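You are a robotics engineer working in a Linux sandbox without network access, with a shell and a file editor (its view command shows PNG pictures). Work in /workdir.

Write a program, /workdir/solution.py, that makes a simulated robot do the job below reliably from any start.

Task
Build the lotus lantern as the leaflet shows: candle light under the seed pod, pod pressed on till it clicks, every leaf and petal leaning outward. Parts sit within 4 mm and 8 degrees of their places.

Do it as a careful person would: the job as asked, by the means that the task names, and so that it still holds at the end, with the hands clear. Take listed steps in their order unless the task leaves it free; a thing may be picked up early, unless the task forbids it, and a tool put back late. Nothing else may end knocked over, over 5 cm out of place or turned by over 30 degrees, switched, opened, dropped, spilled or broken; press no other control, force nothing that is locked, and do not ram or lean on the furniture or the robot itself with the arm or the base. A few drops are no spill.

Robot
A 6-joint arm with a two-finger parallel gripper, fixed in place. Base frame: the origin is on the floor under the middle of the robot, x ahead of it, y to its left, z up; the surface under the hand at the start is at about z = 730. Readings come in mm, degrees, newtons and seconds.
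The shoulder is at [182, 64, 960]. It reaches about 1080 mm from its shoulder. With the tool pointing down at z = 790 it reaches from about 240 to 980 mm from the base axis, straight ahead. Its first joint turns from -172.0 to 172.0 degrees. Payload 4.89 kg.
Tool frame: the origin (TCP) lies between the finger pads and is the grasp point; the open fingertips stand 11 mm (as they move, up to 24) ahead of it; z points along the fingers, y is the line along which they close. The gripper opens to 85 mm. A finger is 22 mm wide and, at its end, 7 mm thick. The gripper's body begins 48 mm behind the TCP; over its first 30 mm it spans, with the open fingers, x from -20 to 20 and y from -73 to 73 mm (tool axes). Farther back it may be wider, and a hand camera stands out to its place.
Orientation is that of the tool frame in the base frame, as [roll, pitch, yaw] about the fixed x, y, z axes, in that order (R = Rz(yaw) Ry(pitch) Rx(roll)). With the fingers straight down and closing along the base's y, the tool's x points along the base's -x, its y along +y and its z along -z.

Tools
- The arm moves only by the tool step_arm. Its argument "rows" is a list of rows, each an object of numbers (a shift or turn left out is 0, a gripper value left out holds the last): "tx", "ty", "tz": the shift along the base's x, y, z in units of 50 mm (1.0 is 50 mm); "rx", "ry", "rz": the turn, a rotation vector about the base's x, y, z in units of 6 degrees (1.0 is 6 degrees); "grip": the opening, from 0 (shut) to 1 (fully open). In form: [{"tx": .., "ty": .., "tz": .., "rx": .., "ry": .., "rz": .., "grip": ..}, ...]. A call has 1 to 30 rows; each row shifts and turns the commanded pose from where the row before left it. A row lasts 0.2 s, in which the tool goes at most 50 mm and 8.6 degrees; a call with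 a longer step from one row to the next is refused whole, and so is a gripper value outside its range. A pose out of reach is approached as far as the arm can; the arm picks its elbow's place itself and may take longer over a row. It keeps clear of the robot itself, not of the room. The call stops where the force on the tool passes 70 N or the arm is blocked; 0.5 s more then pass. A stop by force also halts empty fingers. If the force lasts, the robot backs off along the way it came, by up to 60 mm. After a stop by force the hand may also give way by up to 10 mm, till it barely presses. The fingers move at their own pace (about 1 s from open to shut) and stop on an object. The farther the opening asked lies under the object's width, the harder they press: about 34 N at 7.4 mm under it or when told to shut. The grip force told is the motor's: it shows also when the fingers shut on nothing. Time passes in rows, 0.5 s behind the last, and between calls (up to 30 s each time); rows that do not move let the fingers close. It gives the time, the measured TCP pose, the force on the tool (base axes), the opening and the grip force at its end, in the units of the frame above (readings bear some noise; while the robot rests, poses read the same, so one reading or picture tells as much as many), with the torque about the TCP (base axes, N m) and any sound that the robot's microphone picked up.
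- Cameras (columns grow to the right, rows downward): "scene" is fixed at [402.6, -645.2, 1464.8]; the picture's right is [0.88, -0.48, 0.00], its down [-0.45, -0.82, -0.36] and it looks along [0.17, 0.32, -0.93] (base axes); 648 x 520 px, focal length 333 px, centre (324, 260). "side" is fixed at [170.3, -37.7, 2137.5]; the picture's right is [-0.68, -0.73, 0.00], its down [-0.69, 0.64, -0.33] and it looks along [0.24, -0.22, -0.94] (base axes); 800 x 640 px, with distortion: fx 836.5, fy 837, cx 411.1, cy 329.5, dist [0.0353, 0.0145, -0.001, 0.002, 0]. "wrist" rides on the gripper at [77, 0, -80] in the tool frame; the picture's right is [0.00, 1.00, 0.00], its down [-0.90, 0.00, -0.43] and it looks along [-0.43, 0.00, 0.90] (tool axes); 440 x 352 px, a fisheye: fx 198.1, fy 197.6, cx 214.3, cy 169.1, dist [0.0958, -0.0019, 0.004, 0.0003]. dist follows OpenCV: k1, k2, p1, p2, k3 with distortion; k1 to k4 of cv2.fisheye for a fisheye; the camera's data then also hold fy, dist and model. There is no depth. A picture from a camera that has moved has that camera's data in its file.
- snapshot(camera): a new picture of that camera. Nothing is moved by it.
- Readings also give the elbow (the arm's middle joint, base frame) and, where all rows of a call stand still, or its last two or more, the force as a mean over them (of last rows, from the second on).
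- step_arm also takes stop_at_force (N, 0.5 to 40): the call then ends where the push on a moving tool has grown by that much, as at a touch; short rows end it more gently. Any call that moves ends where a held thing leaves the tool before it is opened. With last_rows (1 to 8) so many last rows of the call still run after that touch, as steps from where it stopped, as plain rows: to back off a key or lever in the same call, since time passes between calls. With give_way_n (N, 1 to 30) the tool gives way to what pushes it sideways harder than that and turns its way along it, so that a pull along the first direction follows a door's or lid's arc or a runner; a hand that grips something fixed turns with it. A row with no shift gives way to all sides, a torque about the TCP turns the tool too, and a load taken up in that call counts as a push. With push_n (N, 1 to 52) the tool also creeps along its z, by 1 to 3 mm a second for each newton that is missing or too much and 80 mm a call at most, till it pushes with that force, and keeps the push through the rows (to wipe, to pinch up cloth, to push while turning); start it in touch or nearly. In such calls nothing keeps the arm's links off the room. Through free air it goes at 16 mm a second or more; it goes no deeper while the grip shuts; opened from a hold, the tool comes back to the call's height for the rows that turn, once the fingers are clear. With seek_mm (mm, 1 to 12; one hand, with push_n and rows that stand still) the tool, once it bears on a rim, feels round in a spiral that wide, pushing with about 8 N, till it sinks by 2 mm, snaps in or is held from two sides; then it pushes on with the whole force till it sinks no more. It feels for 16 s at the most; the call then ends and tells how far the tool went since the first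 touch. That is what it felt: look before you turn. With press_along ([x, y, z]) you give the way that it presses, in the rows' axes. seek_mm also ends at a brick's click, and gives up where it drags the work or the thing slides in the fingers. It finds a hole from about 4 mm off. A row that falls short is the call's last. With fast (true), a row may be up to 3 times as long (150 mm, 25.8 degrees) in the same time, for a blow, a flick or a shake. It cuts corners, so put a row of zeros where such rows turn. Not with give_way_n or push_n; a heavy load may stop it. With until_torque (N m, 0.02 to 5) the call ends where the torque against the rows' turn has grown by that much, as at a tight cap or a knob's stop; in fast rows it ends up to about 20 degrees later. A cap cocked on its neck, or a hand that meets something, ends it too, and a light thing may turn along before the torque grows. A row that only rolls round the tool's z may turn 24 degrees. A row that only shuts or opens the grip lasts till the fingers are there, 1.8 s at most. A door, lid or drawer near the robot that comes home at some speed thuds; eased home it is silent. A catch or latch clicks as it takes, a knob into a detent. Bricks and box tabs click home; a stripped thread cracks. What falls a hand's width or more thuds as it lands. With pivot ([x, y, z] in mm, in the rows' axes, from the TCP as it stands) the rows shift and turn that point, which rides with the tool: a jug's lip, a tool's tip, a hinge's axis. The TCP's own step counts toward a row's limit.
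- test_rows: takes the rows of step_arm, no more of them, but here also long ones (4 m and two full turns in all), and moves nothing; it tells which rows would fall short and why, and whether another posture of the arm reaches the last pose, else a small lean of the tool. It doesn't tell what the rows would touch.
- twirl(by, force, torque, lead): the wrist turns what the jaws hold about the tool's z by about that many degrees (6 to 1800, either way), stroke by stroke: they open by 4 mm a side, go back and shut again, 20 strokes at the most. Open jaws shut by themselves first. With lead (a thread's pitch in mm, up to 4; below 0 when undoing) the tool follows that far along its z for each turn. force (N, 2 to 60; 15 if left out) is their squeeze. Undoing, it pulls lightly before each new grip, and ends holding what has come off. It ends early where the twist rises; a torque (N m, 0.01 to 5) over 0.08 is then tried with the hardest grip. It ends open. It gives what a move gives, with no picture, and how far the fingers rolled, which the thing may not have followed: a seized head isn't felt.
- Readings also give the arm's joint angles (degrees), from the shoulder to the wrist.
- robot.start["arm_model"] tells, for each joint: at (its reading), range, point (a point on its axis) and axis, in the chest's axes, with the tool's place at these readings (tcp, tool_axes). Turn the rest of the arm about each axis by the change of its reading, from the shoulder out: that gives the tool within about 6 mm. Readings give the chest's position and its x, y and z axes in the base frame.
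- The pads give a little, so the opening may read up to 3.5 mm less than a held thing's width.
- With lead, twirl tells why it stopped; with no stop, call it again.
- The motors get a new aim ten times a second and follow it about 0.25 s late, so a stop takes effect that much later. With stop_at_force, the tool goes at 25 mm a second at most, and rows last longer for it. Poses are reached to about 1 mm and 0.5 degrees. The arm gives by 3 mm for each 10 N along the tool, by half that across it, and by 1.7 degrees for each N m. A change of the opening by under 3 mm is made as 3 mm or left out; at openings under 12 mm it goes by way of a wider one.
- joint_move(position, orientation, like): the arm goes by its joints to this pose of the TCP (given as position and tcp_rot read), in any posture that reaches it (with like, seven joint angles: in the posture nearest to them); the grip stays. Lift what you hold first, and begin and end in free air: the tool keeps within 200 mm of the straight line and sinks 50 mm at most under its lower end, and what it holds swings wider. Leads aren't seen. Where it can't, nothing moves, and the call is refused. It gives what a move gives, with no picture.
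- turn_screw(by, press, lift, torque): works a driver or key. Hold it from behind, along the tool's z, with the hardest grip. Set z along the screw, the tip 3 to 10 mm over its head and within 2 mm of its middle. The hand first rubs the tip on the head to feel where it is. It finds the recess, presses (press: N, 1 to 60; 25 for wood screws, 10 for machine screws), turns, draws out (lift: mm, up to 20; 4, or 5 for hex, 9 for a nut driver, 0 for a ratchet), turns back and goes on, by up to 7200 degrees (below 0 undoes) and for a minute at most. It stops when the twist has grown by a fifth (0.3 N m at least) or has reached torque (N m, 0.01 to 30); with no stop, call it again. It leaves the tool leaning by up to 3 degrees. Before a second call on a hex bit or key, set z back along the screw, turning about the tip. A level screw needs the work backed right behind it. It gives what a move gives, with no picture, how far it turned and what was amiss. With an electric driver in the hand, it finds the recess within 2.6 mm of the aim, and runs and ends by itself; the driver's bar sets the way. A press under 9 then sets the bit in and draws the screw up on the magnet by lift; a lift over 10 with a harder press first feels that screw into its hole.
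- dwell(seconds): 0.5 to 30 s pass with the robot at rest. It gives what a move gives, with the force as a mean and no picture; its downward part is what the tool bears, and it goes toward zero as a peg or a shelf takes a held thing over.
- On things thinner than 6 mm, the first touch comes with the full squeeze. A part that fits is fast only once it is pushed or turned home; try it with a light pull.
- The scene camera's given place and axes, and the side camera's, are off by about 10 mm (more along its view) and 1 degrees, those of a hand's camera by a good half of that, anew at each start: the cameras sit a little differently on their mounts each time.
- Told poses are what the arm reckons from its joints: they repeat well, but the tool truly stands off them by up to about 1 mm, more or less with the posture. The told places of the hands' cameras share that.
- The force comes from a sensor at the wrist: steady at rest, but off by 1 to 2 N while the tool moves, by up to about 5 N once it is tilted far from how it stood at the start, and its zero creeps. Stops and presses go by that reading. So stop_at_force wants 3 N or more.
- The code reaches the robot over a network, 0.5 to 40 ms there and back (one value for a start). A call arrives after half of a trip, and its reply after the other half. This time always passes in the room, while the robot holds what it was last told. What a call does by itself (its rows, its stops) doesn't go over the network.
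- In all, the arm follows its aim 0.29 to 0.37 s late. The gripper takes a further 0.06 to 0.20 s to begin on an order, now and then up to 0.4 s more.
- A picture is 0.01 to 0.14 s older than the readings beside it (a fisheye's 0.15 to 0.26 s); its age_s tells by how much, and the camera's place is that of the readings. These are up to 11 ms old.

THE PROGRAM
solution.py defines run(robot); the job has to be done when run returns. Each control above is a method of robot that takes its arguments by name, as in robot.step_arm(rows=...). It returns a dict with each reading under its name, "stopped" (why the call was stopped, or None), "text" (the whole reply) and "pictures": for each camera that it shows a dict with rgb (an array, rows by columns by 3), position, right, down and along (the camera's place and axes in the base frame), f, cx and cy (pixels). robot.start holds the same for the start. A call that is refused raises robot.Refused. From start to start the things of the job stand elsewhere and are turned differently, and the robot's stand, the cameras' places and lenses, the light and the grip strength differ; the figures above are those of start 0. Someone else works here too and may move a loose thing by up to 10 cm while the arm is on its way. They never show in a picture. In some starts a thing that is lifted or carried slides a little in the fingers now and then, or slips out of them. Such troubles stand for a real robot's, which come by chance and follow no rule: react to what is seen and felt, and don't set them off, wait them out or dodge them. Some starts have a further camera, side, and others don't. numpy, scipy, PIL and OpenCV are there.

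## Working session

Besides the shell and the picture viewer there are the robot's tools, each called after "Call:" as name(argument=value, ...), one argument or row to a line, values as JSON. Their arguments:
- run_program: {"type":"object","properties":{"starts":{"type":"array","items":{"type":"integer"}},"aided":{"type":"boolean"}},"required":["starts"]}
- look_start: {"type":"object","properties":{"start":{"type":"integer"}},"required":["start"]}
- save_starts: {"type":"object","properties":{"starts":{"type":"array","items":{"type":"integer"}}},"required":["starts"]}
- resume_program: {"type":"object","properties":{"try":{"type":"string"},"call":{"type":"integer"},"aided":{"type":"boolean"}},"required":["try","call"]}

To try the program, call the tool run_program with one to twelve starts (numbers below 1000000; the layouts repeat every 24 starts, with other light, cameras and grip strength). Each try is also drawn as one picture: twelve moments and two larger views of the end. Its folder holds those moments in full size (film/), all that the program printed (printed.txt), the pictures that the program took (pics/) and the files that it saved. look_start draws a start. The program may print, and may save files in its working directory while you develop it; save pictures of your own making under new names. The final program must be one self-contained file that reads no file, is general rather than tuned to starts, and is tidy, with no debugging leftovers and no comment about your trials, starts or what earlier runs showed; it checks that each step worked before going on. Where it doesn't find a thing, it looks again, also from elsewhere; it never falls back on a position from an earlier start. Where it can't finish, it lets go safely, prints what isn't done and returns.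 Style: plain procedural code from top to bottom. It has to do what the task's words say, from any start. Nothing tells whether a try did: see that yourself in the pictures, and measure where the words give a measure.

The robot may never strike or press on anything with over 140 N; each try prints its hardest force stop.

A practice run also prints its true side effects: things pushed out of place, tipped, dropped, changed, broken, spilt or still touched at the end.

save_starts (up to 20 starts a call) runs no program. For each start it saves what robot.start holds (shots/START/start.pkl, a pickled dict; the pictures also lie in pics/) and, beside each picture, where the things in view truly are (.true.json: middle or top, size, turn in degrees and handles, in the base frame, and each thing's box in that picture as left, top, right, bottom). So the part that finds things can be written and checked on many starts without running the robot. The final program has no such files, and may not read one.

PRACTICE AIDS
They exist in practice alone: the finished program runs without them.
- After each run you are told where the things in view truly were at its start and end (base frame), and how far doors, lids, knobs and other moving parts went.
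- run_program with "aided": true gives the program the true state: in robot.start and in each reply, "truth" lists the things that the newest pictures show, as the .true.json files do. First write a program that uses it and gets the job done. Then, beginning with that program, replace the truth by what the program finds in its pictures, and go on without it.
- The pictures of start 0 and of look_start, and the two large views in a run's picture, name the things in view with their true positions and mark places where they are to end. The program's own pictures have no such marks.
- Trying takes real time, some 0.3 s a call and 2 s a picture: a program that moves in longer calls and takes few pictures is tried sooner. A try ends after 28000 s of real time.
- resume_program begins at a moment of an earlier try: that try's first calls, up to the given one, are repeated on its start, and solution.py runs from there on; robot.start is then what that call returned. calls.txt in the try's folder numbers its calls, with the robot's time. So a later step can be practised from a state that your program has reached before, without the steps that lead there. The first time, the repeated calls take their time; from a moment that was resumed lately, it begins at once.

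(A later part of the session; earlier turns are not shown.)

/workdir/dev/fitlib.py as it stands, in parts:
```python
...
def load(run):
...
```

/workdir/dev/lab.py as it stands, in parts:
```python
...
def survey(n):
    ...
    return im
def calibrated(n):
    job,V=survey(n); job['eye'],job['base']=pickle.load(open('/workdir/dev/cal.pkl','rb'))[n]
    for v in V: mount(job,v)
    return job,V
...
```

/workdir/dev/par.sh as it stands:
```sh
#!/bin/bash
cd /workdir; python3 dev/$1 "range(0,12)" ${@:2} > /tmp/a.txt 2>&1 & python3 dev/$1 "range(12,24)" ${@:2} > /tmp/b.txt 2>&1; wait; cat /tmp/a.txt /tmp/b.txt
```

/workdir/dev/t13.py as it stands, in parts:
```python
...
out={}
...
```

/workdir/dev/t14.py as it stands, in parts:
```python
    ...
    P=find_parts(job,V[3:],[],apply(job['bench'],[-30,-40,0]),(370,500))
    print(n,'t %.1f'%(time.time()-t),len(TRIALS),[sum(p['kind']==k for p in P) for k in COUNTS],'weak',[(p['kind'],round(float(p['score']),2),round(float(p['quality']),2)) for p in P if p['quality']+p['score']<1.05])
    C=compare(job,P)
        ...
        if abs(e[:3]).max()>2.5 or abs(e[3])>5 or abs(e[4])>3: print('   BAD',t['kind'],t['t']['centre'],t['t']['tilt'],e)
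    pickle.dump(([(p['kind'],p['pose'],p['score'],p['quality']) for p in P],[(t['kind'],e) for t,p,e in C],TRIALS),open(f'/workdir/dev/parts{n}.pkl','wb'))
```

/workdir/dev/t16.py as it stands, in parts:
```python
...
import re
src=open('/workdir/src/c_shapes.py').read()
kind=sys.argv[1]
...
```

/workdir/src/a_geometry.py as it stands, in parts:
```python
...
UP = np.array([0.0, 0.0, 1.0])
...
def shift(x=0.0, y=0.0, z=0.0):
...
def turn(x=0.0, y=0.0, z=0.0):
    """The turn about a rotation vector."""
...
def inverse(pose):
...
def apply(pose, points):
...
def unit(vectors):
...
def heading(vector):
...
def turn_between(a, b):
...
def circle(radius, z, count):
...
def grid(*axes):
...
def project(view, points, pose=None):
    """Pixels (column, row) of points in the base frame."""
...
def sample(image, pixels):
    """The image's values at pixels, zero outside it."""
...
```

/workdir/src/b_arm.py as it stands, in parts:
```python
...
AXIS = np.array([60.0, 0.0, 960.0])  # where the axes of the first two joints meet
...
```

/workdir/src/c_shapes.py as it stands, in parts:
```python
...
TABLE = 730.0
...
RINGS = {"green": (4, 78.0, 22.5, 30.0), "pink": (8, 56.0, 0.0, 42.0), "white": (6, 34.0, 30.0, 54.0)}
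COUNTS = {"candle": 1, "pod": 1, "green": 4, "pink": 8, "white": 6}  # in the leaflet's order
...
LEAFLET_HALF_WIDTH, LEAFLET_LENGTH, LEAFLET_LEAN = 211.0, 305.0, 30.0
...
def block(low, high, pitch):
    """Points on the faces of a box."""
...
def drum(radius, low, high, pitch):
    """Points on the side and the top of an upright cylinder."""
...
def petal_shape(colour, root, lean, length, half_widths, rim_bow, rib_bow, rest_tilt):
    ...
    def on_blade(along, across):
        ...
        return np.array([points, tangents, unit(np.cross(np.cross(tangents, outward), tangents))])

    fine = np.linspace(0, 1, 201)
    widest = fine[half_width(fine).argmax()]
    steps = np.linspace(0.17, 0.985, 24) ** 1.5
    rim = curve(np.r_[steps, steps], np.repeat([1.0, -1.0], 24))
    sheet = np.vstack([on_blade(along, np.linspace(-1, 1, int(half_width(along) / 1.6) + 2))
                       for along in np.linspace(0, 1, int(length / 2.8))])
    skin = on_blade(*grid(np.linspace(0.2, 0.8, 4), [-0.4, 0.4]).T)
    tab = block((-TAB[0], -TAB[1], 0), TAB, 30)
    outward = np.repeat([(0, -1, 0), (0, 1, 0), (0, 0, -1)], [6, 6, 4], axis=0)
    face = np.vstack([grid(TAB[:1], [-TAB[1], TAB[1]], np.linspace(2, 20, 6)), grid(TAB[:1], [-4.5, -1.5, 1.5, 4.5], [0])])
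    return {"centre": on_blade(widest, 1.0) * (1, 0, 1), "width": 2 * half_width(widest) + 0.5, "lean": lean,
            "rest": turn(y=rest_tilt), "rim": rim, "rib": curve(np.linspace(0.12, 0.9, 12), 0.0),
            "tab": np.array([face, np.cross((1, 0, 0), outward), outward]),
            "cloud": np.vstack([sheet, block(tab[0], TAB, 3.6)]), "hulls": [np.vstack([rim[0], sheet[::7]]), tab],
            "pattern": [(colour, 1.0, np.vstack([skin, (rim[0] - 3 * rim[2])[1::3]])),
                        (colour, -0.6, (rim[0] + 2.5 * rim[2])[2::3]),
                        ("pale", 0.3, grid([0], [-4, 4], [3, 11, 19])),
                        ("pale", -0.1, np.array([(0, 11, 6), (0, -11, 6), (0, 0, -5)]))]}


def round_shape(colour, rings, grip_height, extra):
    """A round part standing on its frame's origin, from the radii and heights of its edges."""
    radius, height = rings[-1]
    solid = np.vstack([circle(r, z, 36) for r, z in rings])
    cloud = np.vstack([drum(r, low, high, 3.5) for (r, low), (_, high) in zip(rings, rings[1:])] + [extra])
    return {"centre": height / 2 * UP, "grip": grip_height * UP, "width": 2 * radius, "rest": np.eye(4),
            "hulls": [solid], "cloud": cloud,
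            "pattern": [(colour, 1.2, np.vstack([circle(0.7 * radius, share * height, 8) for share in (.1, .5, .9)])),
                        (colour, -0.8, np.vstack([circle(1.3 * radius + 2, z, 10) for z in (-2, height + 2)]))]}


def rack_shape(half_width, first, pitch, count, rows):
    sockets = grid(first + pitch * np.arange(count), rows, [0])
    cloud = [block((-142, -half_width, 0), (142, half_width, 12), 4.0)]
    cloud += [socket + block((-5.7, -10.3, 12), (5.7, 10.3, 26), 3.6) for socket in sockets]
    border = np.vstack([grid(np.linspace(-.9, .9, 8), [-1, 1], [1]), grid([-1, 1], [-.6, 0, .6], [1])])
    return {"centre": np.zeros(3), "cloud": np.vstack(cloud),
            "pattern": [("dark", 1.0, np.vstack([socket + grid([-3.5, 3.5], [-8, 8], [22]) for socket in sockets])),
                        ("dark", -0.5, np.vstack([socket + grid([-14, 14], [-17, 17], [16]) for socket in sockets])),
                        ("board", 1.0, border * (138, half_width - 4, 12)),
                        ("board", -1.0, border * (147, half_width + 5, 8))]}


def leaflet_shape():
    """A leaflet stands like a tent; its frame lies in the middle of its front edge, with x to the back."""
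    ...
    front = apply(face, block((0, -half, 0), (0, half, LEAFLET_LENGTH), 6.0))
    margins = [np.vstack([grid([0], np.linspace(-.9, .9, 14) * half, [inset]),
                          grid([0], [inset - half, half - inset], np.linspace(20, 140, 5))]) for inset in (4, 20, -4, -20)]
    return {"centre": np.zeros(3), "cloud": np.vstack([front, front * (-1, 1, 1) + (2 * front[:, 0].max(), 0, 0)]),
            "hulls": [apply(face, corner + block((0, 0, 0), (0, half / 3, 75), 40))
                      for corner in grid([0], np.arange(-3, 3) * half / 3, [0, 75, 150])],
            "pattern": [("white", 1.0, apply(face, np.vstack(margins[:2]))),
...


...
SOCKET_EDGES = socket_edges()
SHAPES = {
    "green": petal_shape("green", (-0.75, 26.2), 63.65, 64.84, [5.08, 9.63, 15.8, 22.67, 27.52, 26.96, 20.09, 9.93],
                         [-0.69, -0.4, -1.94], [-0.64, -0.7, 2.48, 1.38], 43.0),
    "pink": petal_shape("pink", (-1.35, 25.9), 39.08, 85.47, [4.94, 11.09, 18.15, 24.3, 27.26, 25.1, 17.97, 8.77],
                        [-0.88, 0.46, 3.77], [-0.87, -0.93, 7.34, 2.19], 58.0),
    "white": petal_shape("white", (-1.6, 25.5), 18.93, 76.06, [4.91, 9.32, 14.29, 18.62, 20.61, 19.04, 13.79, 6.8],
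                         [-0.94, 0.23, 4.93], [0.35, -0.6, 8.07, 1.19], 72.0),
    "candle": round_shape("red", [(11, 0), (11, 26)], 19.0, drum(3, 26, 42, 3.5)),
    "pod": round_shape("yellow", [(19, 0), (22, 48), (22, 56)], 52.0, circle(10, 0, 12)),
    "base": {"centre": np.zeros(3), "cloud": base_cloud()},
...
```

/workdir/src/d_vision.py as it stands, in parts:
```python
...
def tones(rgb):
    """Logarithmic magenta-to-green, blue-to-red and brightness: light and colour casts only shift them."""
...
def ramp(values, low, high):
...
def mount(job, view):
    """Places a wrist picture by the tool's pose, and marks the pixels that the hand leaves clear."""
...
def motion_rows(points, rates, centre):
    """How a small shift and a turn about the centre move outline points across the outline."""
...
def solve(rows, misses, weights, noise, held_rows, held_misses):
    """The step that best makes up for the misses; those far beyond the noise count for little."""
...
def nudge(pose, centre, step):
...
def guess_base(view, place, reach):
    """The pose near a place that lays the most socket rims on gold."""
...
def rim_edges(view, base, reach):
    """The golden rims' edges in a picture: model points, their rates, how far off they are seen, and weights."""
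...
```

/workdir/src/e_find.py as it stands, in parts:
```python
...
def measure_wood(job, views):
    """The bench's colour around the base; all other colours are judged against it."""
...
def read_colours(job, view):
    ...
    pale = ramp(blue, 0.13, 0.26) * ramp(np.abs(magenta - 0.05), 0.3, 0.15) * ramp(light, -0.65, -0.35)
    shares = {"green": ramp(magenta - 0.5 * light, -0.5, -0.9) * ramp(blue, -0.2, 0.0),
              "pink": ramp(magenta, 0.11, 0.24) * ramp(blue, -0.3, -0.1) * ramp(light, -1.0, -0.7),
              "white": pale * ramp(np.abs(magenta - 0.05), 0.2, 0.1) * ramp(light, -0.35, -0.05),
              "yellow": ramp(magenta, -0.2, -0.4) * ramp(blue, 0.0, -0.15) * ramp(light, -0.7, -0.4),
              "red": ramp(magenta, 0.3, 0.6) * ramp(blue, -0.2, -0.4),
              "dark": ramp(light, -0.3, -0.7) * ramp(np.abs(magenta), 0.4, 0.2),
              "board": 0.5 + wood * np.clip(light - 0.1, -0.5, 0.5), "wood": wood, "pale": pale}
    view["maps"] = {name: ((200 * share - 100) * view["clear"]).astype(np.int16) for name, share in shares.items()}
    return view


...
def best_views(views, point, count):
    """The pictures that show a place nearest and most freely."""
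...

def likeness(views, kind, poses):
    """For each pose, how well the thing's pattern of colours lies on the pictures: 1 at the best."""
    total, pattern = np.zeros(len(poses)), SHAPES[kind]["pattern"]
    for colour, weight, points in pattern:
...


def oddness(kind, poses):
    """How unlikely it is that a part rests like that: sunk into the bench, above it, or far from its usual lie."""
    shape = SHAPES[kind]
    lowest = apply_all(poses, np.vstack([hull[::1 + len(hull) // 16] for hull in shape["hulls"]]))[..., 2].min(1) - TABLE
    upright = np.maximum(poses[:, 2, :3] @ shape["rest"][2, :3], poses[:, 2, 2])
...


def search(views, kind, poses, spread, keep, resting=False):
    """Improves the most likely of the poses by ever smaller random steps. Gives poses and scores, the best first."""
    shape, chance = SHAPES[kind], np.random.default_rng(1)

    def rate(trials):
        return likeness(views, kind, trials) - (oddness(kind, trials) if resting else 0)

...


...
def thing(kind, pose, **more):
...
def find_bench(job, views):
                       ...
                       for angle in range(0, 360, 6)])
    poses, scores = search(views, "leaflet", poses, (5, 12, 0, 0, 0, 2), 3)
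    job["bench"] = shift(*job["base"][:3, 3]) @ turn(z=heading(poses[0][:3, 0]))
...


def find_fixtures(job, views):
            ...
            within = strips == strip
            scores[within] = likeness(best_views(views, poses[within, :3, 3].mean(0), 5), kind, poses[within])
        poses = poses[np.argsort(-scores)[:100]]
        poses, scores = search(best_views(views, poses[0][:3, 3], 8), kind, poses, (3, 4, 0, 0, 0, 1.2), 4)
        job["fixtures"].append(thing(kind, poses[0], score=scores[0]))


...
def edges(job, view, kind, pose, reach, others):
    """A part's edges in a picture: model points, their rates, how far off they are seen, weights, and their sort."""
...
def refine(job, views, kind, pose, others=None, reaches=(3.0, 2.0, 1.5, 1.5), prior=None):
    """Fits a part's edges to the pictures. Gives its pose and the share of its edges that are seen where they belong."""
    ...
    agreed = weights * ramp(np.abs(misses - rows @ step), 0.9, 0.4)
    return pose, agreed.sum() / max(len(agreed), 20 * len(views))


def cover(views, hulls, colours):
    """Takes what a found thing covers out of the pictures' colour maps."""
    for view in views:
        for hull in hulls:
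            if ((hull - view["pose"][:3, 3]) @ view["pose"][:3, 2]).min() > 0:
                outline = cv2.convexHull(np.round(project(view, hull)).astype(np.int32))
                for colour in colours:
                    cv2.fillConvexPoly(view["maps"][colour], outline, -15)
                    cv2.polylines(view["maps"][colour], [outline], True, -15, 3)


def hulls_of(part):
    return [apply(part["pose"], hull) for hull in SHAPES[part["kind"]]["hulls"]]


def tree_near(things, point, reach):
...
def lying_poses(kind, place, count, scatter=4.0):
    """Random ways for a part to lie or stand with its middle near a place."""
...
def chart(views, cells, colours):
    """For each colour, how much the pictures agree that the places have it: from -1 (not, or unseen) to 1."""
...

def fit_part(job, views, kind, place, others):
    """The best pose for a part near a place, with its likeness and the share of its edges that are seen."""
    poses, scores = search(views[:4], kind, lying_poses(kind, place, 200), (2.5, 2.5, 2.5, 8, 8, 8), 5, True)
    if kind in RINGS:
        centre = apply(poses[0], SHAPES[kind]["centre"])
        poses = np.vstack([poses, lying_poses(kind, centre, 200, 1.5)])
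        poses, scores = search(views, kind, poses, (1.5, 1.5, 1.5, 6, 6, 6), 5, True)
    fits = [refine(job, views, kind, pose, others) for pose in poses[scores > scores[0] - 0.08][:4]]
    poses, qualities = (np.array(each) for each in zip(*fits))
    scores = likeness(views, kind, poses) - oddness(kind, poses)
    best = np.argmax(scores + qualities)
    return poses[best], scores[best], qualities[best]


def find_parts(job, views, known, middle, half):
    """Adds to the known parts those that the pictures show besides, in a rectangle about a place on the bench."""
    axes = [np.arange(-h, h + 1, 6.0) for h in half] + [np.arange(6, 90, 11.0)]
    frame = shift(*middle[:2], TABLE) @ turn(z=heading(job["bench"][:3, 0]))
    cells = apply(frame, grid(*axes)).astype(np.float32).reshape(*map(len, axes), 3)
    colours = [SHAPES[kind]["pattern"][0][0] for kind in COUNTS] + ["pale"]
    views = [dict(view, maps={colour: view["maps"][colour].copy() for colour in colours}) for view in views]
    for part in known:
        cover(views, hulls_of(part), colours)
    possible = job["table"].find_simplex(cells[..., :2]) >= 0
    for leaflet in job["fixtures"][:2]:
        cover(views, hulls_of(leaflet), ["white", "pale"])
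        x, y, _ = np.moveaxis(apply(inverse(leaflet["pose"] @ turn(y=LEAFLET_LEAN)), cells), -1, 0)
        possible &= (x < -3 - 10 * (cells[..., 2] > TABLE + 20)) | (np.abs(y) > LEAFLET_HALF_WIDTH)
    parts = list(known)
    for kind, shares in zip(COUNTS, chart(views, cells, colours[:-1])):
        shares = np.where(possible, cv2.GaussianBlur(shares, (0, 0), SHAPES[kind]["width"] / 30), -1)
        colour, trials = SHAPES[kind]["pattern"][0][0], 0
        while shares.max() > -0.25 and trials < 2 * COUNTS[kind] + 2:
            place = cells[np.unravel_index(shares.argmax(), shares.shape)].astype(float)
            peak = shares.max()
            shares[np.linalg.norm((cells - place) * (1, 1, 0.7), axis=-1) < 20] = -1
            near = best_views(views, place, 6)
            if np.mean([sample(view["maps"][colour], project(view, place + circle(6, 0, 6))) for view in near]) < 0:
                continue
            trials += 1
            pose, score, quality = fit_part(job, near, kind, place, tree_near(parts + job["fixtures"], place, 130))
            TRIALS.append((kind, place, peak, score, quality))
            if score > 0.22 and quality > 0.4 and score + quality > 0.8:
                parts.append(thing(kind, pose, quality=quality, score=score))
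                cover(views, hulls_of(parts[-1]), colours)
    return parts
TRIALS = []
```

View /workdir/v/a.png

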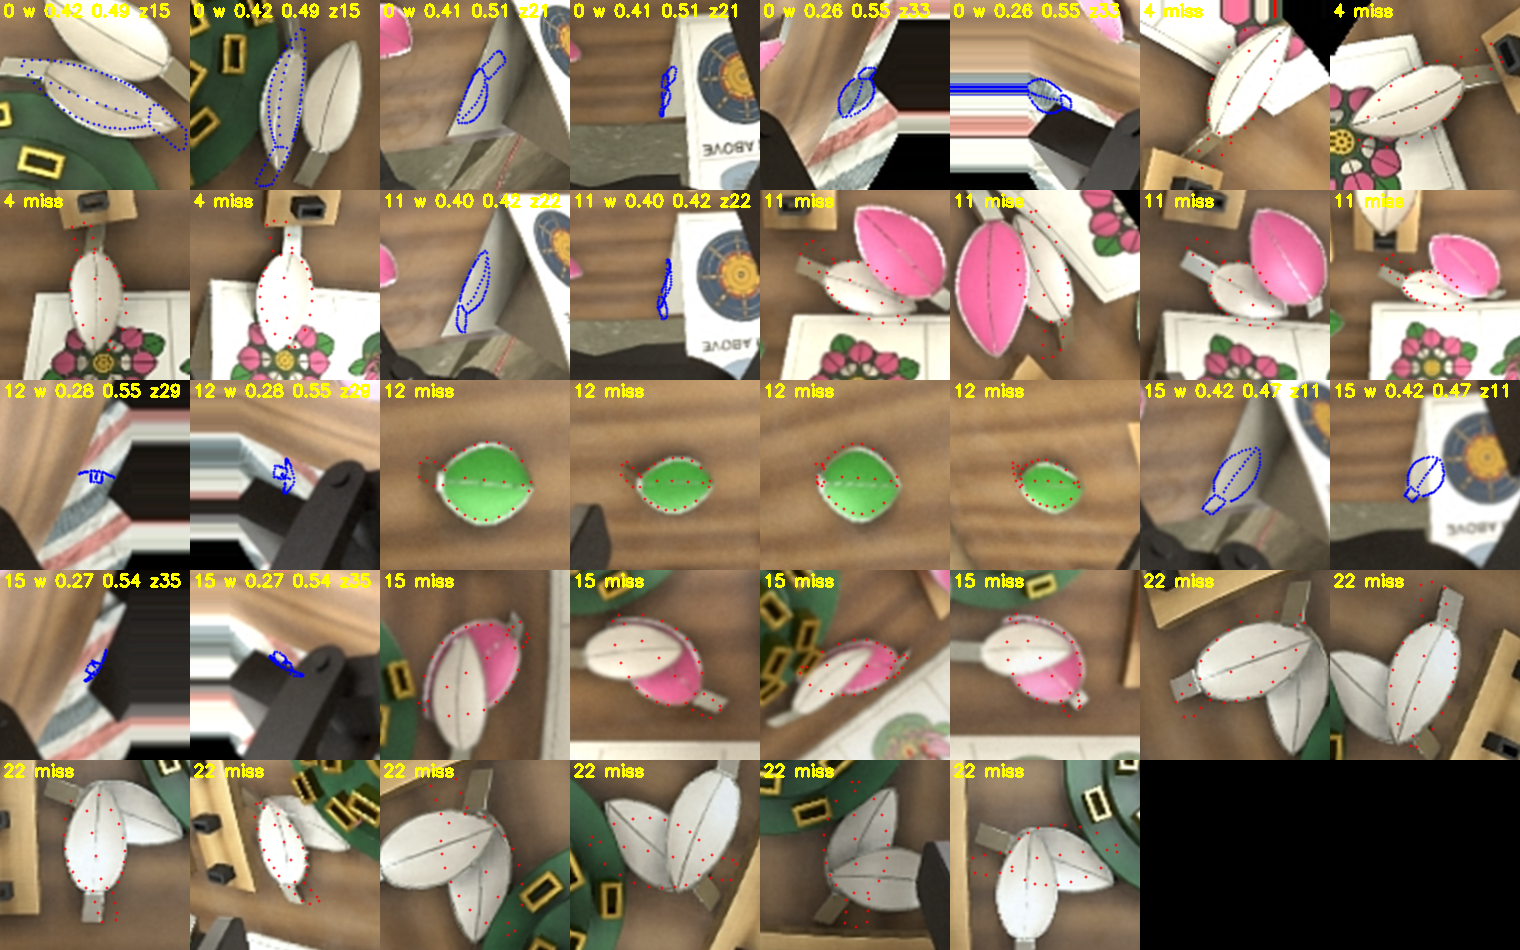

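```bash
cd /workdir && cat dev/t9.py && python3 - <<'E'
s=open('src/d_vision.py').read()
a=s.index("def calibrate")
s=s[:a]+'''def first_base(job, views, place):
    """Finds the base in each picture by itself, and takes the pose that most of them agree on."""
    guesses = [guess_base(view, place, 25) for view in views]
    doubled = np.exp(2j * np.radians([heading(guess[:3, 0]) for guess in guesses]))
    usual = doubled[np.abs(doubled[:, None] - doubled).sum(1).argmin()]
    middle = np.median([guess[:3, 3] for guess in guesses], axis=0)
    job["base"] = shift(*middle) @ turn(z=np.degrees(np.angle(usual)) / 2)
    return [guess if guess[:3, 0] @ job["base"][:3, 0] > 0 else guess @ turn(z=180) for guess in guesses]


def calibrate(job, views, guesses=()):
    """Fits the base's pose and the wrist camera's mounting to the pictures. Tells how well they agree."""
    held, moved = np.diag([.01, .01, 2, 30, 30, .01, .2, .2, .2, 1, 1, 1]), np.zeros(12)
    for reach in (10.0,) * bool(guesses) + (2.5, 2.5, 2.5, 1.5, 1.5, 1.5):
        rows, misses, weights = [], [], []
        points = apply(job["base"], SOCKET_EDGES[0])
        for number, view in enumerate(views):
            seen, rates, miss, weight = rim_edges(view, guesses[number] if reach > 5 else job["base"], min(reach, 2.5))
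            own = motion_rows(apply(inverse(view["pose"]), points), rates @ view["pose"][:3, :3], 0)
            rows.append(np.c_[motion_rows(points, rates, job["base"][:3, 3]), -own])
            misses.append(miss + ((seen - points) * rates).sum(1))
            weights.append(weight * (np.abs(seen - points).max() < 25))
        misses, weights = np.concatenate(misses), np.concatenate(weights)
        step = solve(np.vstack(rows), misses, weights, 0.3 * reach, held, -held @ moved)
        moved += step
        job["base"] = nudge(job["base"], job["base"][:3, 3], step)
        job["eye"] = job["eye"] @ shift(*step[6:9]) @ turn(*step[9:])
        for view in views:
            view["pose"] = view["tool"] @ job["eye"]
    return np.mean(weights * (np.abs(misses) < 0.6))
'''
open('src/d_vision.py','w').write(s)

s=open('src/e_find.py').read()
s=s.replace('''"wood": wood, "pale": pale}''','''"wood": wood, "pale": pale,
              "edge": cv2.blur(ramp(cv2.morphologyEx(light, cv2.MORPH_GRADIENT, np.ones((3, 3))), 0.04, 0.16), (3, 3))}''')
s=s.replace('''def cover(views, hulls, colours):
    """Takes what a found thing covers out of the pictures' colour maps."""
    for view in views:
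        for hull in hulls:
            if ((hull - view["pose"][:3, 3]) @ view["pose"][:3, 2]).min() > 0:
                outline = cv2.convexHull(np.round(project(view, hull)).astype(np.int32))
                for colour in colours:
                    cv2.fillConvexPoly(view["maps"][colour], outline, -15)
                    cv2.polylines(view["maps"][colour], [outline], True, -15, 3)


def hulls_of(part):
    return [apply(part["pose"], hull) for hull in SHAPES[part["kind"]]["hulls"]]
''','''def without(views, things, colours):
    """The pictures with what the things cover taken out of some of their colour maps."""
    hulls = [apply(each["pose"], hull) for each in things for hull in SHAPES[each["kind"]]["hulls"]]
    rest = []
    for view in views:
        covered = view.get("covered", {})
        mask = np.zeros_like(view["clear"])
        for hull in hulls:
            if ((hull - view["pose"][:3, 3]) @ view["pose"][:3, 2]).min() > 0:
                cv2.fillConvexPoly(mask, cv2.convexHull(np.round(project(view, hull)).astype(np.int32)), 1)
        mask = cv2.dilate(mask, np.ones((3, 3))) > 0
        maps = {colour: np.where(mask, np.int16(-10), view["maps"][colour]) for colour in colours if mask.any()}
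        rest.append(dict(view, maps=view["maps"] | maps))
    return rest
'''.replace('        covered = view.get("covered", {})\n',''))
a=s.index("def find_parts"); 
s=s[:a]+'''def find_parts(job, views, known, middle, half):
    """Adds to the known parts those that the pictures show besides, in a rectangle about a place on the bench."""
    axes = [np.arange(-h, h + 1, 6.0) for h in half] + [np.arange(6, 90, 11.0)]
    frame = shift(*middle[:2], TABLE) @ turn(z=heading(job["bench"][:3, 0]))
    cells = apply(frame, grid(*axes)).astype(np.float32).reshape(*map(len, axes), 3)
    possible = job["table"].find_simplex(cells[..., :2]) >= 0
    for leaflet in job["fixtures"][:2]:
        x, y, _ = np.moveaxis(apply(inverse(leaflet["pose"] @ turn(y=LEAFLET_LEAN)), cells), -1, 0)
        possible &= (x < -3 - 10 * (cells[..., 2] > TABLE + 20)) | (np.abs(y) > LEAFLET_HALF_WIDTH)
    parts = list(known)
    for least in (1.1, 0.8):
        for kind, count in COUNTS.items():
            wanted, found = count - sum(part["kind"] == kind for part in parts), []
            if wanted <= 0:
                continue
            colour = SHAPES[kind]["pattern"][0][0]
            hints = without(views, parts + job["fixtures"][:2] * (kind == "white"), [colour])
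            shares = cv2.GaussianBlur(chart(hints, cells, [colour])[0], (0, 0), SHAPES[kind]["width"] / 30)
            shares[~possible] = -1
            trials = 0
            while shares.max() > -0.3 and trials < 2 * wanted + 3 and (least < 1 or len(found) < wanted):
                place = cells[np.unravel_index(shares.argmax(), shares.shape)].astype(float)
                shares[np.linalg.norm((cells - place) * (1, 1, 0.7), axis=-1) < 20] = -1
                near = without(best_views(views, place, 6), parts + found, [colour, "pale", "edge"])
                if chart(near, place + circle(6, 0, 6), [colour]).mean() > -0.05:
                    trials += 1
                    pose, merit = fit_part(job, near, kind, place, tree_near(parts + found + job["fixtures"], place, 130))
                    TRIALS.append((kind, place, merit))
                    if merit > least:
                        found.append(thing(kind, pose, merit=merit))
            parts += sorted(found, key=lambda part: -part["merit"])[:wanted]
    return parts
TRIALS = []
'''
a=s.index("def fit_part"); b=s.index("def find_parts")
s=s[:a]+'''def fit_part(job, views, kind, place, others):
    """The best pose for a part near a place, and its merit: its likeness plus the share of its edges that are seen."""
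    poses, scores = search(views[:4], kind, lying_poses(kind, place, 300, 7.0), (2.5, 2.5, 2.5, 8, 8, 8), 6, True)
    centre = apply(poses[0], SHAPES[kind]["centre"])
    poses = np.vstack([poses, lying_poses(kind, centre, 200, 2.5)])
    poses, scores = search(views, kind, poses, (1.5, 1.5, 1.5, 6, 6, 6), 5, True)
    fits = [refine(job, views, kind, pose, others) for pose in poses[scores > scores[0] - 0.08][:4]]
    poses, qualities = (np.array(each) for each in zip(*fits))
    merits = likeness(views, kind, poses) - oddness(kind, poses) + qualities
    return poses[merits.argmax()], merits.max()


'''+s[b:]
s=s.replace("max(len(agreed), 20 * len(views))","max(len(agreed), (35 if kind in RINGS else 15) * min(len(views), 3))")
open('src/e_find.py','w').write(s)
s=open('src/c_shapes.py').read()
s=s.replace('''                        ("pale", 0.3,''','''                        ("edge", 0.5, np.vstack([rim[0][::4], on_blade(np.linspace(0.15, 0.85, 6), 0.0)])),
                        ("edge", -0.3, skin),
                        ("pale", 0.3,''').replace("[-0.4, 0.4]).T)","[-0.5, 0.5]).T)")
s=s.replace('''            "hulls": [apply(face, corner + block((0, 0, 0), (0, half / 3, 75), 40))
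''','''            "hulls": [apply(side @ face, corner + block((0, 0, 0), (0, half / 3, 75), 40)) for side in sides
''').replace('''np.vstack([front, front * (-1, 1, 1) + (2 * front[:, 0].max(), 0, 0)])''','np.vstack([apply(side, front) for side in sides])').replace('''    margins = [np.vstack([grid([0], np.lin''','''    sides = np.eye(4), shift(2 * front[:, 0].max()) @ turn(z=180)
    margins = [np.vstack([grid([0], np.lin''')
open('src/c_shapes.py','w').write(s)
s=open('dev/t14.py').read()
s=s.replace("round(float(p['score']),2),round(float(p['quality']),2)) for p in P if p['quality']+p['score']<1.05","round(float(p['merit']),2)) for p in P if p['merit']<1.12").replace("p['score'],p['quality']","p['merit'],0")
open('dev/t14.py','w').write(s)
E
cat > dev/t9.py <<'E'
from lab import *
old=pickle.load(open('/workdir/dev/cal.pkl','rb')); out={}
for n in range(24):
    job,V=survey(n); [mount(job,v) for v in V]; t=time.time()
    q=calibrate(job,V[3:8],first_base(job,V[3:8],np.r_[old[n][1][:2,3]+5,730])); e1=job['eye']; [mount(job,v) for v in V]
    W=[v for v in V if unit(v['pose'][:3,3]-job['base'][:3,3])[2]>.68]
    q2=calibrate(job,W); d=inverse(e1)@job['eye']
    print(n,len(W),'%.2f %.2f'%(q,q2),d[:3,3],turn_between(np.eye(4),d),job['base'][:3,3],'%.1f'%(time.time()-t)); out[n]=(job['eye'],job['base'])
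pickle.dump(out,open('/workdir/dev/cal.pkl','wb'))
E
python3 dev/t9.py; python3 dev/t13.py >/dev/null; dev/par.sh t14.py
```

```text
from lab import *
out={}
for n in range(24):
    job,V=survey(n); t=time.time(); e0=job['eye'].copy(); s=job['start']
    c0=spot_base([make_view(p) for k,p in s['pictures'].items() if k!='side'],np.array(s['position']),900,3)
    c=spot_base(V[:1],c0[0],240,1)[0]
    q=calibrate(job,[v for v in V if v['tag']=='base'],c); b=job['base']; d=inverse(e0)@job['eye']
    print(n,round(q,2),(c0[0]-b[:3,3])[:2].round(),(c-b[:3,3])[:2].round(),b[:3,3],turn_between(np.eye(4),b),d[:3,3],turn_between(np.eye(4),d),round(time.time()-t,1),len(job['truth']))
    out[n]=(job['eye'],b)
    if n==0: print({t['name'] for t in job['truth']})
pickle.dump(out,open('dev/cal.pkl','wb'))
0 15 0.96 0.78 [-0.14 -0.27 -0.01] [-0.07  0.01  0.11] [ 629.86 -329.94  729.42] 1.3
1 15 0.81 0.64 [0.4  0.33 0.08] [ 0.1  -0.19  0.37] [380.3  580.09 729.41] 1.4
2 14 0.82 0.66 [0.13 0.24 0.01] [ 0.09 -0.04  0.04] [ 730.1  -429.94  729.37] 1.3
3 14 0.85 0.71 [ 0.07 -0.2   0.27] [-0.04 -0.08  0.32] [ 630.02 -380.49  730.17] 0.9
4 15 0.95 0.80 [-0.11 -0.06  0.11] [0.   0.03 0.04] [ 629.8  -330.41  729.51] 1.4
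5 14 0.93 0.83 [ 0.26 -0.05  0.11] [-0.   -0.17  0.44] [ 729.6  -279.48  729.35] 1.0
6 15 0.80 0.59 [-0.04  0.29  0.07] [ 0.08  0.03 -0.12] [ 680.41 -280.43  730.28] 1.6
7 14 0.94 0.79 [ 0.02  0.34 -0.05] [ 0.1  -0.01  0.02] [ 679.58 -330.02  729.17] 1.1
8 14 0.85 0.71 [ 0.49 -0.22  0.  ] [-0.04 -0.2   0.34] [ 629.49 -379.66  729.55] 1.0
9 15 0.83 0.65 [0.08 0.06 0.06] [ 0.03 -0.07  0.25] [ 680.14 -329.55  729.41] 1.4
10 15 0.96 0.78 [ 0.11 -0.02  0.09] [ 0.01 -0.05  0.09] [ 679.36 -329.47  729.69] 0.9
11 15 0.92 0.74 [-0.04  0.05 -0.02] [ 0.02  0.03 -0.05] [279.3  579.29 730.02] 1.3
12 14 0.79 0.65 [ 0.41  0.57 -0.13] [ 0.13 -0.22  0.61] [ 680.91 -329.11  728.35] 0.9
13 15 0.95 0.79 [0.18 0.18 0.01] [ 0.05 -0.09  0.15] [ 680.12 -279.71  729.84] 1.3
14 15 0.77 0.57 [0.24 0.29 0.14] [ 0.08 -0.12  0.2 ] [ 680.74 -279.78  729.56] 1.0
15 14 0.69 0.54 [-0.07 -0.16  0.02] [-0.03 -0.03  0.28] [ 629.75 -279.69  729.31] 1.4
16 14 0.85 0.69 [0.49 0.27 0.1 ] [ 0.08 -0.12 -0.05] [ 729.72 -279.95  728.94] 0.9
17 14 0.75 0.59 [-0.14 -0.01 -0.03] [0.   0.03 0.04] [ 629.71 -279.99  729.53] 1.5
18 14 0.86 0.73 [0.07 0.21 0.13] [ 0.07  0.06 -0.46] [ 680.37 -329.02  729.54] 1.0
19 14 0.98 0.86 [0.15 0.14 0.03] [ 0.04 -0.01 -0.21] [ 729.52 -330.05  729.68] 1.1
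20 14 0.96 0.84 [-0.   -0.31  0.12] [-0.06 -0.09  0.41] [ 678.88 -381.06  729.15] 1.4
21 14 0.59 0.43 [-0.27 -0.48 -0.01] [-0.13  0.15 -0.32] [ 630.01 -429.92  729.35] 1.2
22 15 0.91 0.77 [-0.8   0.04  0.05] [0.02 0.22 0.04] [329.99 579.81 729.77] 1.3
23 14 0.82 0.72 [0.   0.05 0.06] [ 0.03 -0.01  0.04] [ 729.91 -279.99  728.99] 1.2
0 t 7.3 20 [1, 1, 4, 8, 6] weak []
1 t 7.0 20 [1, 1, 4, 8, 6] weak []
2 t 8.1 20 [1, 1, 4, 8, 6] weak []
   BAD white [617.0, -615.0, 790.0] 3 [ 0.16  0.48 -0.15 -5.09 -0.72]
3 t 7.6 20 [1, 1, 4, 8, 6] weak [('pink', 1.11)]
4 t 7.5 20 [1, 1, 4, 8, 6] weak []
5 t 6.2 20 [1, 1, 4, 8, 6] weak []
6 t 7.1 20 [1, 1, 4, 8, 6] weak []
7 t 6.9 20 [1, 1, 4, 8, 6] weak []
8 t 6.8 21 [1, 1, 4, 8, 6] weak [('white', 1.11)]
9 t 13.9 43 [1, 1, 4, 8, 6] weak [('pod', 0.97), ('white', 1.11)]
10 t 4.8 20 [1, 1, 4, 8, 6] weak []
11 t 9.5 34 [1, 1, 4, 8, 6] weak [('white', 1.12), ('white', 0.82)]
   BAD white [436.0, 751.0, 736.0] 73 [-11.57   2.68   4.07 -25.51   8.51]
12 t 7.2 20 [1, 1, 4, 8, 6] weak []
13 t 6.8 20 [1, 1, 4, 8, 6] weak []
14 t 7.6 20 [1, 1, 4, 8, 6] weak []
15 t 14.0 36 [1, 1, 4, 8, 6] weak []
16 t 6.8 20 [1, 1, 4, 8, 6] weak []
17 t 7.7 21 [1, 1, 4, 8, 6] weak [('pink', 1.11)]
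18 t 6.7 20 [1, 1, 4, 8, 6] weak []
19 t 6.8 22 [1, 1, 4, 8, 6] weak [('pod', 1.12)]
20 t 7.1 20 [1, 1, 4, 8, 6] weak []
21 t 5.3 20 [1, 1, 4, 8, 6] weak []
22 t 6.0 22 [1, 1, 4, 8, 6] weak []
23 t 7.3 26 [1, 1, 4, 8, 6] weak [('pink', 1.1)]
```

```bash
cd /workdir && cat > dev/t17.py <<'E'
from lab import *
for kind in ('candle','pod'):
    R=[]
    for n in range(24):
        P,_,_=pickle.load(open(f'/workdir/dev/parts{n}.pkl','rb')); b=pickle.load(open('/workdir/dev/cal.pkl','rb'))[n][1]
        for k,pose,s,q in P:
            if k==kind: R.append([apply(pose,SHAPES[k]['centre'])[2]-b[2,3],np.degrees(np.arccos(pose[2,2])),s,np.hypot(*(pose[:2,3]-AXIS[:2]))])
    print(kind); print(np.array(R).T.round(1))
E
python3 dev/t17.py; python3 dev/t15.py "[0,3,6,9,17,19,20,21]" "k in ('pod','candle')"
```

```text
candle
[[ 14.1  14.   14.3  15.3  14.3  14.3  14.8  14.6  14.8  15.   15.   14.6  15.3  14.5  14.8  15.2  15.   14.7  14.2  14.   14.7  14.2  14.3  14.5]
 [  1.1   0.7   0.7   1.4   1.3   2.8   1.8   1.6   1.4   2.1   1.6   0.2   1.9   0.4   1.4   1.6   0.6   1.3   1.    0.6   0.6   1.5   1.3   0.8]
 [  1.5   1.5   1.6   1.3   1.5   1.4   1.2   1.6   1.6   1.5   1.5   1.6   1.4   1.3   1.6   1.3   1.5   1.2   1.3   1.6   1.5   1.5   1.5   1.4]
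 [485.1 441.9 541.9 460.7 618.5 425.7 760.1 561.  743.2 566.7 737.2 511.1 688.1 403.8 792.8 329.4 480.9 400.1 491.3 548.8 612.7 446.7 474.6 520.9]]
pod
[[ 30.   29.6  29.9  30.8  29.9  30.5  29.7  30.7  30.9  30.   31.7  29.5  31.2  30.4  30.2  28.9  30.9  30.7  30.3  31.5  30.8  30.   29.7  31.6]
 [  2.8   1.    2.4   0.4   1.5   2.2   1.5   1.8   0.5   1.6   3.4   1.1   0.7   1.3   1.    1.3   1.1   0.8   1.1   2.    1.5   1.3   2.3   1.4]
 [  1.5   1.6   1.1   1.4   1.4   1.5   1.3   1.5   1.2   1.    1.5   1.5   1.6   1.6   1.5   1.6   1.4   1.6   1.5   1.1   1.6   1.6   1.5   1.5]
 [657.5 619.1 498.3 571.7 575.5 915.7 590.3 714.1 472.6 388.  795.9 264.8 660.4 692.5 614.1 584.1 655.2 643.5 662.9 453.5 690.8 622.1 791.9 757.1]]
```

View /workdir/v/a.png

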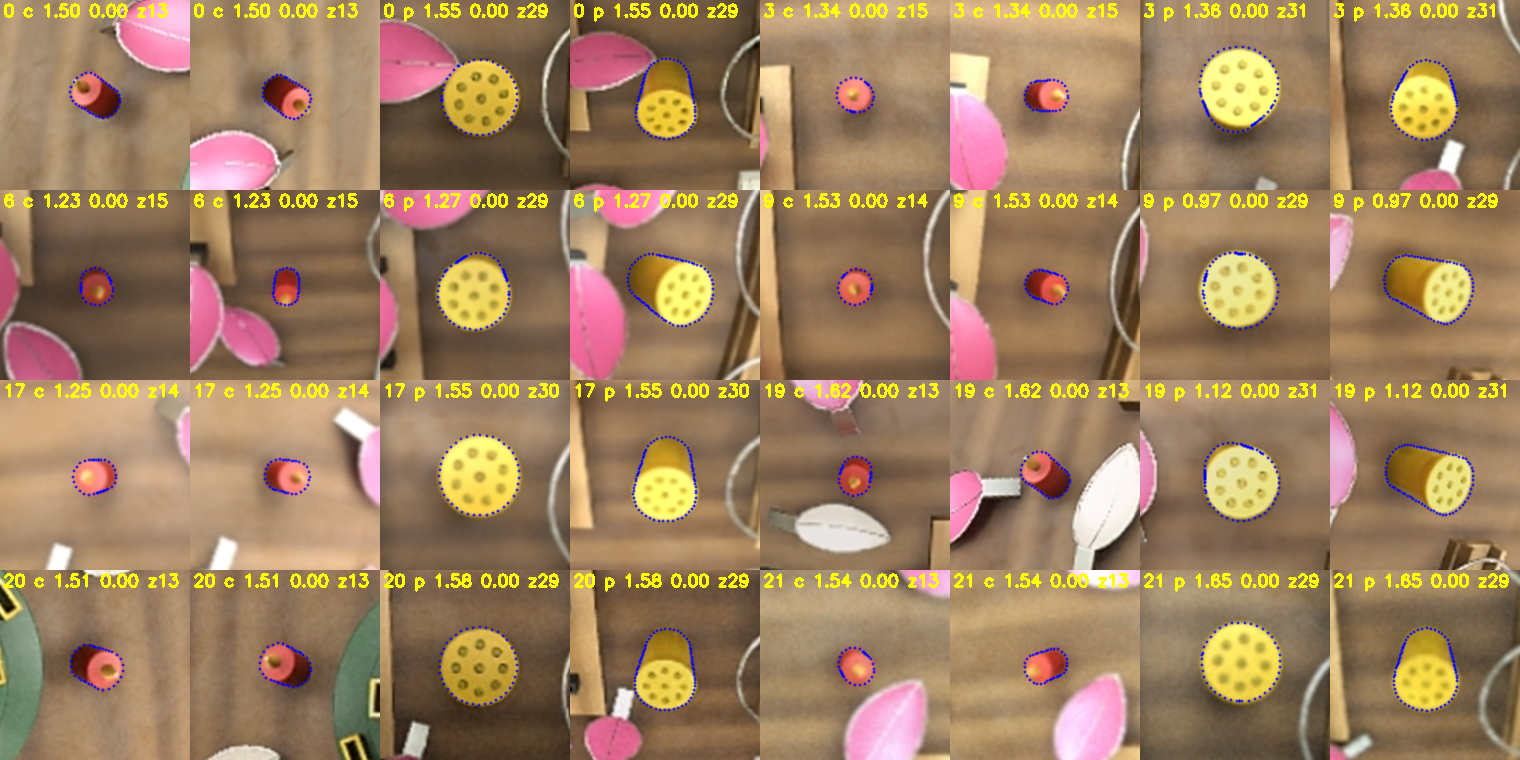

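```bash
cd /workdir && cat > dev/t18.py <<'E'
from lab import *
D={'candle':[],'pod':[]}; T={'candle':[],'pod':[],'green':[]}
for n in range(0,24):
    job,V=calibrated(n); measure_wood(job,V[3:8]); P,_,_=pickle.load(open(f'/workdir/dev/parts{n}.pkl','rb'))
    for k,pose,s,q in P:
        c=apply(pose,SHAPES[k]['centre']); vs=best_views(V[3:],c,7)
        if k in D: D[k].append([job['balance'],vs,shift(*c[:2],729.6)])
        if k in T:
            X=apply(pose,SHAPES[k]['pattern'][0][2][:8]) if k=='green' else np.r_[c[:2],730]+circle(*dict(candle=(7,28,8),pod=(19,58,8))[k])
            for v in vs[:4]: T[k].append(np.median(tones(sample(v['rgb'],project(v,X)))-job['wood'],0))
for k in T:
    a=np.array(T[k]); print(k,np.percentile(a,[1,5,50,95,99],axis=0).T); print(a[np.argsort(a[:,1]*(1 if k=='green' else -1))[:6]].tolist().__repr__()[:0],a[np.argsort(a[:,1]*(1 if k=='green' else -1))[:8]].T)
for k,p,mk in (('candle',[11,11,28],lambda p:[(p[0],0),(p[1],p[2])]),('pod',[19,22,50,22,59],lambda p:[(p[0],0),(p[1],p[2]),(p[3],p[4])])):
    p=np.array(p,float)
    for it in range(5):
        SHAPES[k]=round_shape('x',mk(p),10,circle(1,0,3)); H=np.eye(len(p))*.3; g=np.zeros(len(p))
        for d in D[k]:
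            X,rates,miss,w,_=(np.concatenate(e) for e in zip(*[edges({'balance':d[0]},v,k,d[2],2,None) for v in d[1]]))
            L=apply(inverse(d[2]),X); rr=(unit(L[:,:2])*rates[:,:2]).sum(1); R0=np.array(mk(p))
            Js=np.array([np.interp(L[:,2],R0[:,1],(np.array(mk(p+e))-R0)[:,0])*rr+np.interp(L[:,2],R0[:,1],(np.array(mk(p+e))-R0)[:,1])*rates[:,2] for e in np.eye(len(p))]).T
            J=np.c_[rates[:,:2],Js]; w=w/(1+(miss/.5)**2); h=(J.T*w)@J; b=(J.T*w)@miss; hi=np.linalg.inv(h[:2,:2])
            H+=h[2:,2:]-h[2:,:2]@hi@h[:2,2:]; g+=b[2:]-h[2:,:2]@hi@b[:2]; d[2]=shift(*hi@b[:2])@d[2]
        p=p+np.linalg.solve(H,g)
    print(k,p)
E
python3 dev/t18.py
```

```text
candle [[ 0.28  0.4   0.61  0.81  0.88]
 [-0.81 -0.75 -0.42 -0.12 -0.05]
 [-0.81 -0.6  -0.13  0.13  0.19]]
 [[ 0.24  0.45  0.46  0.29  0.4   0.41  0.51  0.5 ]
 [-0.01 -0.05 -0.09 -0.09 -0.11 -0.13 -0.17 -0.18]
 [-1.41  0.16  0.16  0.26  0.15  0.11  0.04 -0.03]]
pod [[-0.85 -0.78 -0.59 -0.19  0.05]
 [-0.76 -0.71 -0.29  0.07  0.47]
 [-2.42  0.28  0.56  0.67  0.75]]
 [[ 0.08  0.05 -0.12  0.01 -0.23 -0.16 -0.35 -0.26]
 [ 0.52  0.46  0.22  0.21  0.08  0.07  0.06  0.04]
 [-2.56 -2.41  0.5   0.28  0.62  0.64  0.67  0.63]]
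green [[-1.63 -1.61 -1.44 -1.09 -0.54]
 [ 0.15  0.18  0.28  0.36  0.38]
 [-0.14 -0.06  0.23  0.52  0.59]]
 [[-1.61 -1.62 -1.59 -1.59 -1.59 -1.57 -1.59 -1.6 ]
 [ 0.14  0.15  0.15  0.15  0.15  0.16  0.16  0.16]
 [-0.13 -0.14 -0.13 -0.11 -0.15 -0.02 -0.04 -0.05]]
candle [10.3  11.41 25.72]
pod [17.52 22.34 57.82 22.16 57.97]
```

```bash
cd /workdir && python3 - <<'E'
s=open('src/c_shapes.py').read()
a=s.index("def round_shape"); b=s.index("def rack_shape")
s=s[:a]+'''def round_shape(colour, foot, radius, height, grip_height, extra):
    """A round part that stands on its frame's origin, from its radius at the foot and at the top."""
    cloud = [circle(foot + (radius - foot) * z / height, z, int(2 * radius)) for z in np.arange(0, height, 3.0)]
    return {"centre": height / 2 * UP, "grip": grip_height * UP, "width": 2 * radius + 0.3, "rest": np.eye(4),
            "hulls": [np.vstack([circle(foot, 0, 36), circle(radius, height, 36)])],
            "cloud": np.vstack(cloud + [drum(radius, height, height, 3.0), extra]),
            "pattern": [(colour, 1.2, np.vstack([circle(0.75 * foot, share * height, 8) for share in (.1, .5, .9)])),
                        (colour, -0.8, np.vstack([circle(foot + 5, -2, 10), circle(radius + 5, height + 2, 10)]))]}


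'''+s[b:]
s=s.replace('round_shape("red", [(11, 0), (11, 26)], 19.0,','round_shape("red", 10.6, 11.1, 26.0, 22.0,').replace('round_shape("yellow", [(19, 0), (22, 48), (22, 56)], 52.0,','round_shape("yellow", 17.5, 22.2, 58.0, 56.0,')
s=s.replace('''    return {"centre": on_blade(widest, 1.0) * (1, 0, 1), "width"''','''    centre = on_blade(widest, 1.0) * (1, 0, 1)
    return {"centre": centre, "grip": centre, "width"''')
s=s.replace("cloud = [block((-142, -half_width, 0), (142, half_width, 12), 4.0)]","cloud = [block((-142, -half_width, z), (142, half_width, z), pitch) for z, pitch in ((12, 2.8), (6, 6.0))]")
open('src/c_shapes.py','w').write(s)
s=open('src/e_find.py').read()
s=s.replace('ramp(magenta - 0.5 * light, -0.5, -0.9) * ramp(blue, -0.2, 0.0)','ramp(magenta - 0.5 * light, -0.5, -0.9) * ramp(blue - 0.5 * magenta, 0.35, 0.5)')
s=s.replace('ramp(magenta, -0.2, -0.4) * ramp(blue, 0.0, -0.15) * ramp(light, -0.7, -0.4)','ramp(magenta, -0.12, -0.25) * ramp(blue - 0.5 * magenta, 0.36, 0.24) * ramp(light, -1.0, -0.7)')
s=s.replace('ramp(magenta, 0.3, 0.6) * ramp(blue, -0.2, -0.4)','ramp(magenta, 0.2, 0.4) * ramp(blue, -0.03, -0.15)').replace('ramp(magenta, 0.11, 0.24) * ramp(blue, -0.3, -0.1)','ramp(magenta, 0.11, 0.24) * ramp(blue, -0.35, -0.15)')
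s=s.replace("def likeness(views, kind, poses):","def likeness(views, shape, poses):").replace('np.zeros(len(poses)), SHAPES[kind]["pattern"]','np.zeros(len(poses)), shape["pattern"]')
s=s.replace('''def oddness(kind, poses):''','def oddness(shape, poses):').replace('''usual lie."""
    shape = SHAPES[kind]
''','''usual lie."""
''').replace("def search(views, kind,","def search(views, shape,").replace("shape, chance = SHAPES[kind], np.random.default_rng(1)","chance = np.random.default_rng(1)").replace("likeness(views, kind, trials) - (oddness(kind, trials)","likeness(views, shape, trials) - (oddness(shape, trials)")
s=s.replace('search(views, "leaflet",','search(views, SHAPES["leaflet"],').replace("5), kind, poses[within]","5), SHAPES[kind], poses[within]").replace("8), kind, poses,","8), SHAPES[kind], poses,")
s=s.replace('''    poses, scores = search(views[:4], kind,''','''    shape = SHAPES[kind]
    poses, scores = search(views[:4], shape,''').replace('centre = apply(poses[0], SHAPES[kind]["centre"])','centre = apply(poses[0], shape["centre"])').replace("search(views, kind, poses,","search(views, shape, poses,").replace("likeness(views, kind, poses) - oddness(kind, poses)","likeness(views, shape, poses) - oddness(shape, poses)")
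open('src/e_find.py','w').write(s)
E
dev/par.sh t14.py | grep -v 'weak \[\]'; cat > dev/t19.py <<'E'
from lab import *
R=[]
for n in range(24):
    P,_,_=pickle.load(open(f'/workdir/dev/parts{n}.pkl','rb'))
    for k,pose,s,q in P:
        if k in RINGS:
            S=SHAPES[k]; c=apply(pose,S['centre']); roll=abs(np.degrees(np.arcsin(pose[2,1])))
            R.append((k,n,roll,c[2]-729.6-abs(pose[2,1])*S['width']/2,np.hypot(*(c-AXIS)[:2])))
for k in RINGS:
    a=np.array([r[1:] for r in R if r[0]==k]); print(k,np.histogram(a[:,1],[0,4,8,12,16,20,25,30,40,50,90])[0]); b=a[a[:,1]>14]; print(b[np.argsort(b[:,1])][:,:3].T.round().astype(int)); print('far',np.sort(a[:,3])[-14:].round())
E
python3 dev/t19.py
```

```text
3 t 5.6 20 [1, 1, 4, 8, 6] weak [('pink', 1.11)]
8 t 5.4 21 [1, 1, 4, 8, 6] weak [('white', 1.11)]
9 t 9.1 34 [1, 1, 4, 8, 6] weak [('white', 1.11)]
11 t 10.0 34 [1, 1, 4, 8, 6] weak [('white', 1.12), ('white', 0.82)]
   BAD white [436.0, 751.0, 736.0] 73 [-11.57   2.68   4.07 -25.51   8.51]
17 t 5.9 21 [1, 1, 4, 8, 6] weak [('pink', 1.11)]
23 t 7.6 26 [1, 1, 4, 8, 6] weak [('pink', 1.1)]
green [87  2  2  1  4  0  0  0  0  0]
[[ 1  5  6 13]
 [16 17 18 19]
 [ 9 14  6  9]]
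far [1016. 1017. 1025. 1041. 1044. 1045. 1049. 1051. 1052. 1053. 1053. 1059. 1064. 1069.]
pink [144  14   6  14  11   2   1   0   0   0]
[[20 21 13 12  1 10  7  2 10  7 21 10 22 13 20 15  1 11  2 12  2 15  0]
 [14 14 15 15 15 16 16 16 16 16 16 17 17 17 17 17 18 19 19 20 22 24 26]
 [ 4  4  4 14  3 15  6  5  3 15  3 14  3  3  6  6  2  6 15  1 10  5 11]]
far [822. 830. 831. 843. 853. 856. 864. 873. 873. 876. 884. 887. 889. 906.]
white [115   7   4   5   3   6   2   2   0   0]
[[18  8 16 16  8 21 12  7  6  7 22 17 19  0 19]
 [14 14 16 18 19 20 21 21 22 22 23 26 27 32 33]
 [ 4  4 16  1  2  5 14 16 16 15  3  3  2  2  5]]
far [ 968.  977.  981.  990.  995. 1000. 1000. 1004. 1017. 1017. 1024. 1025. 1047. 1070.]
```

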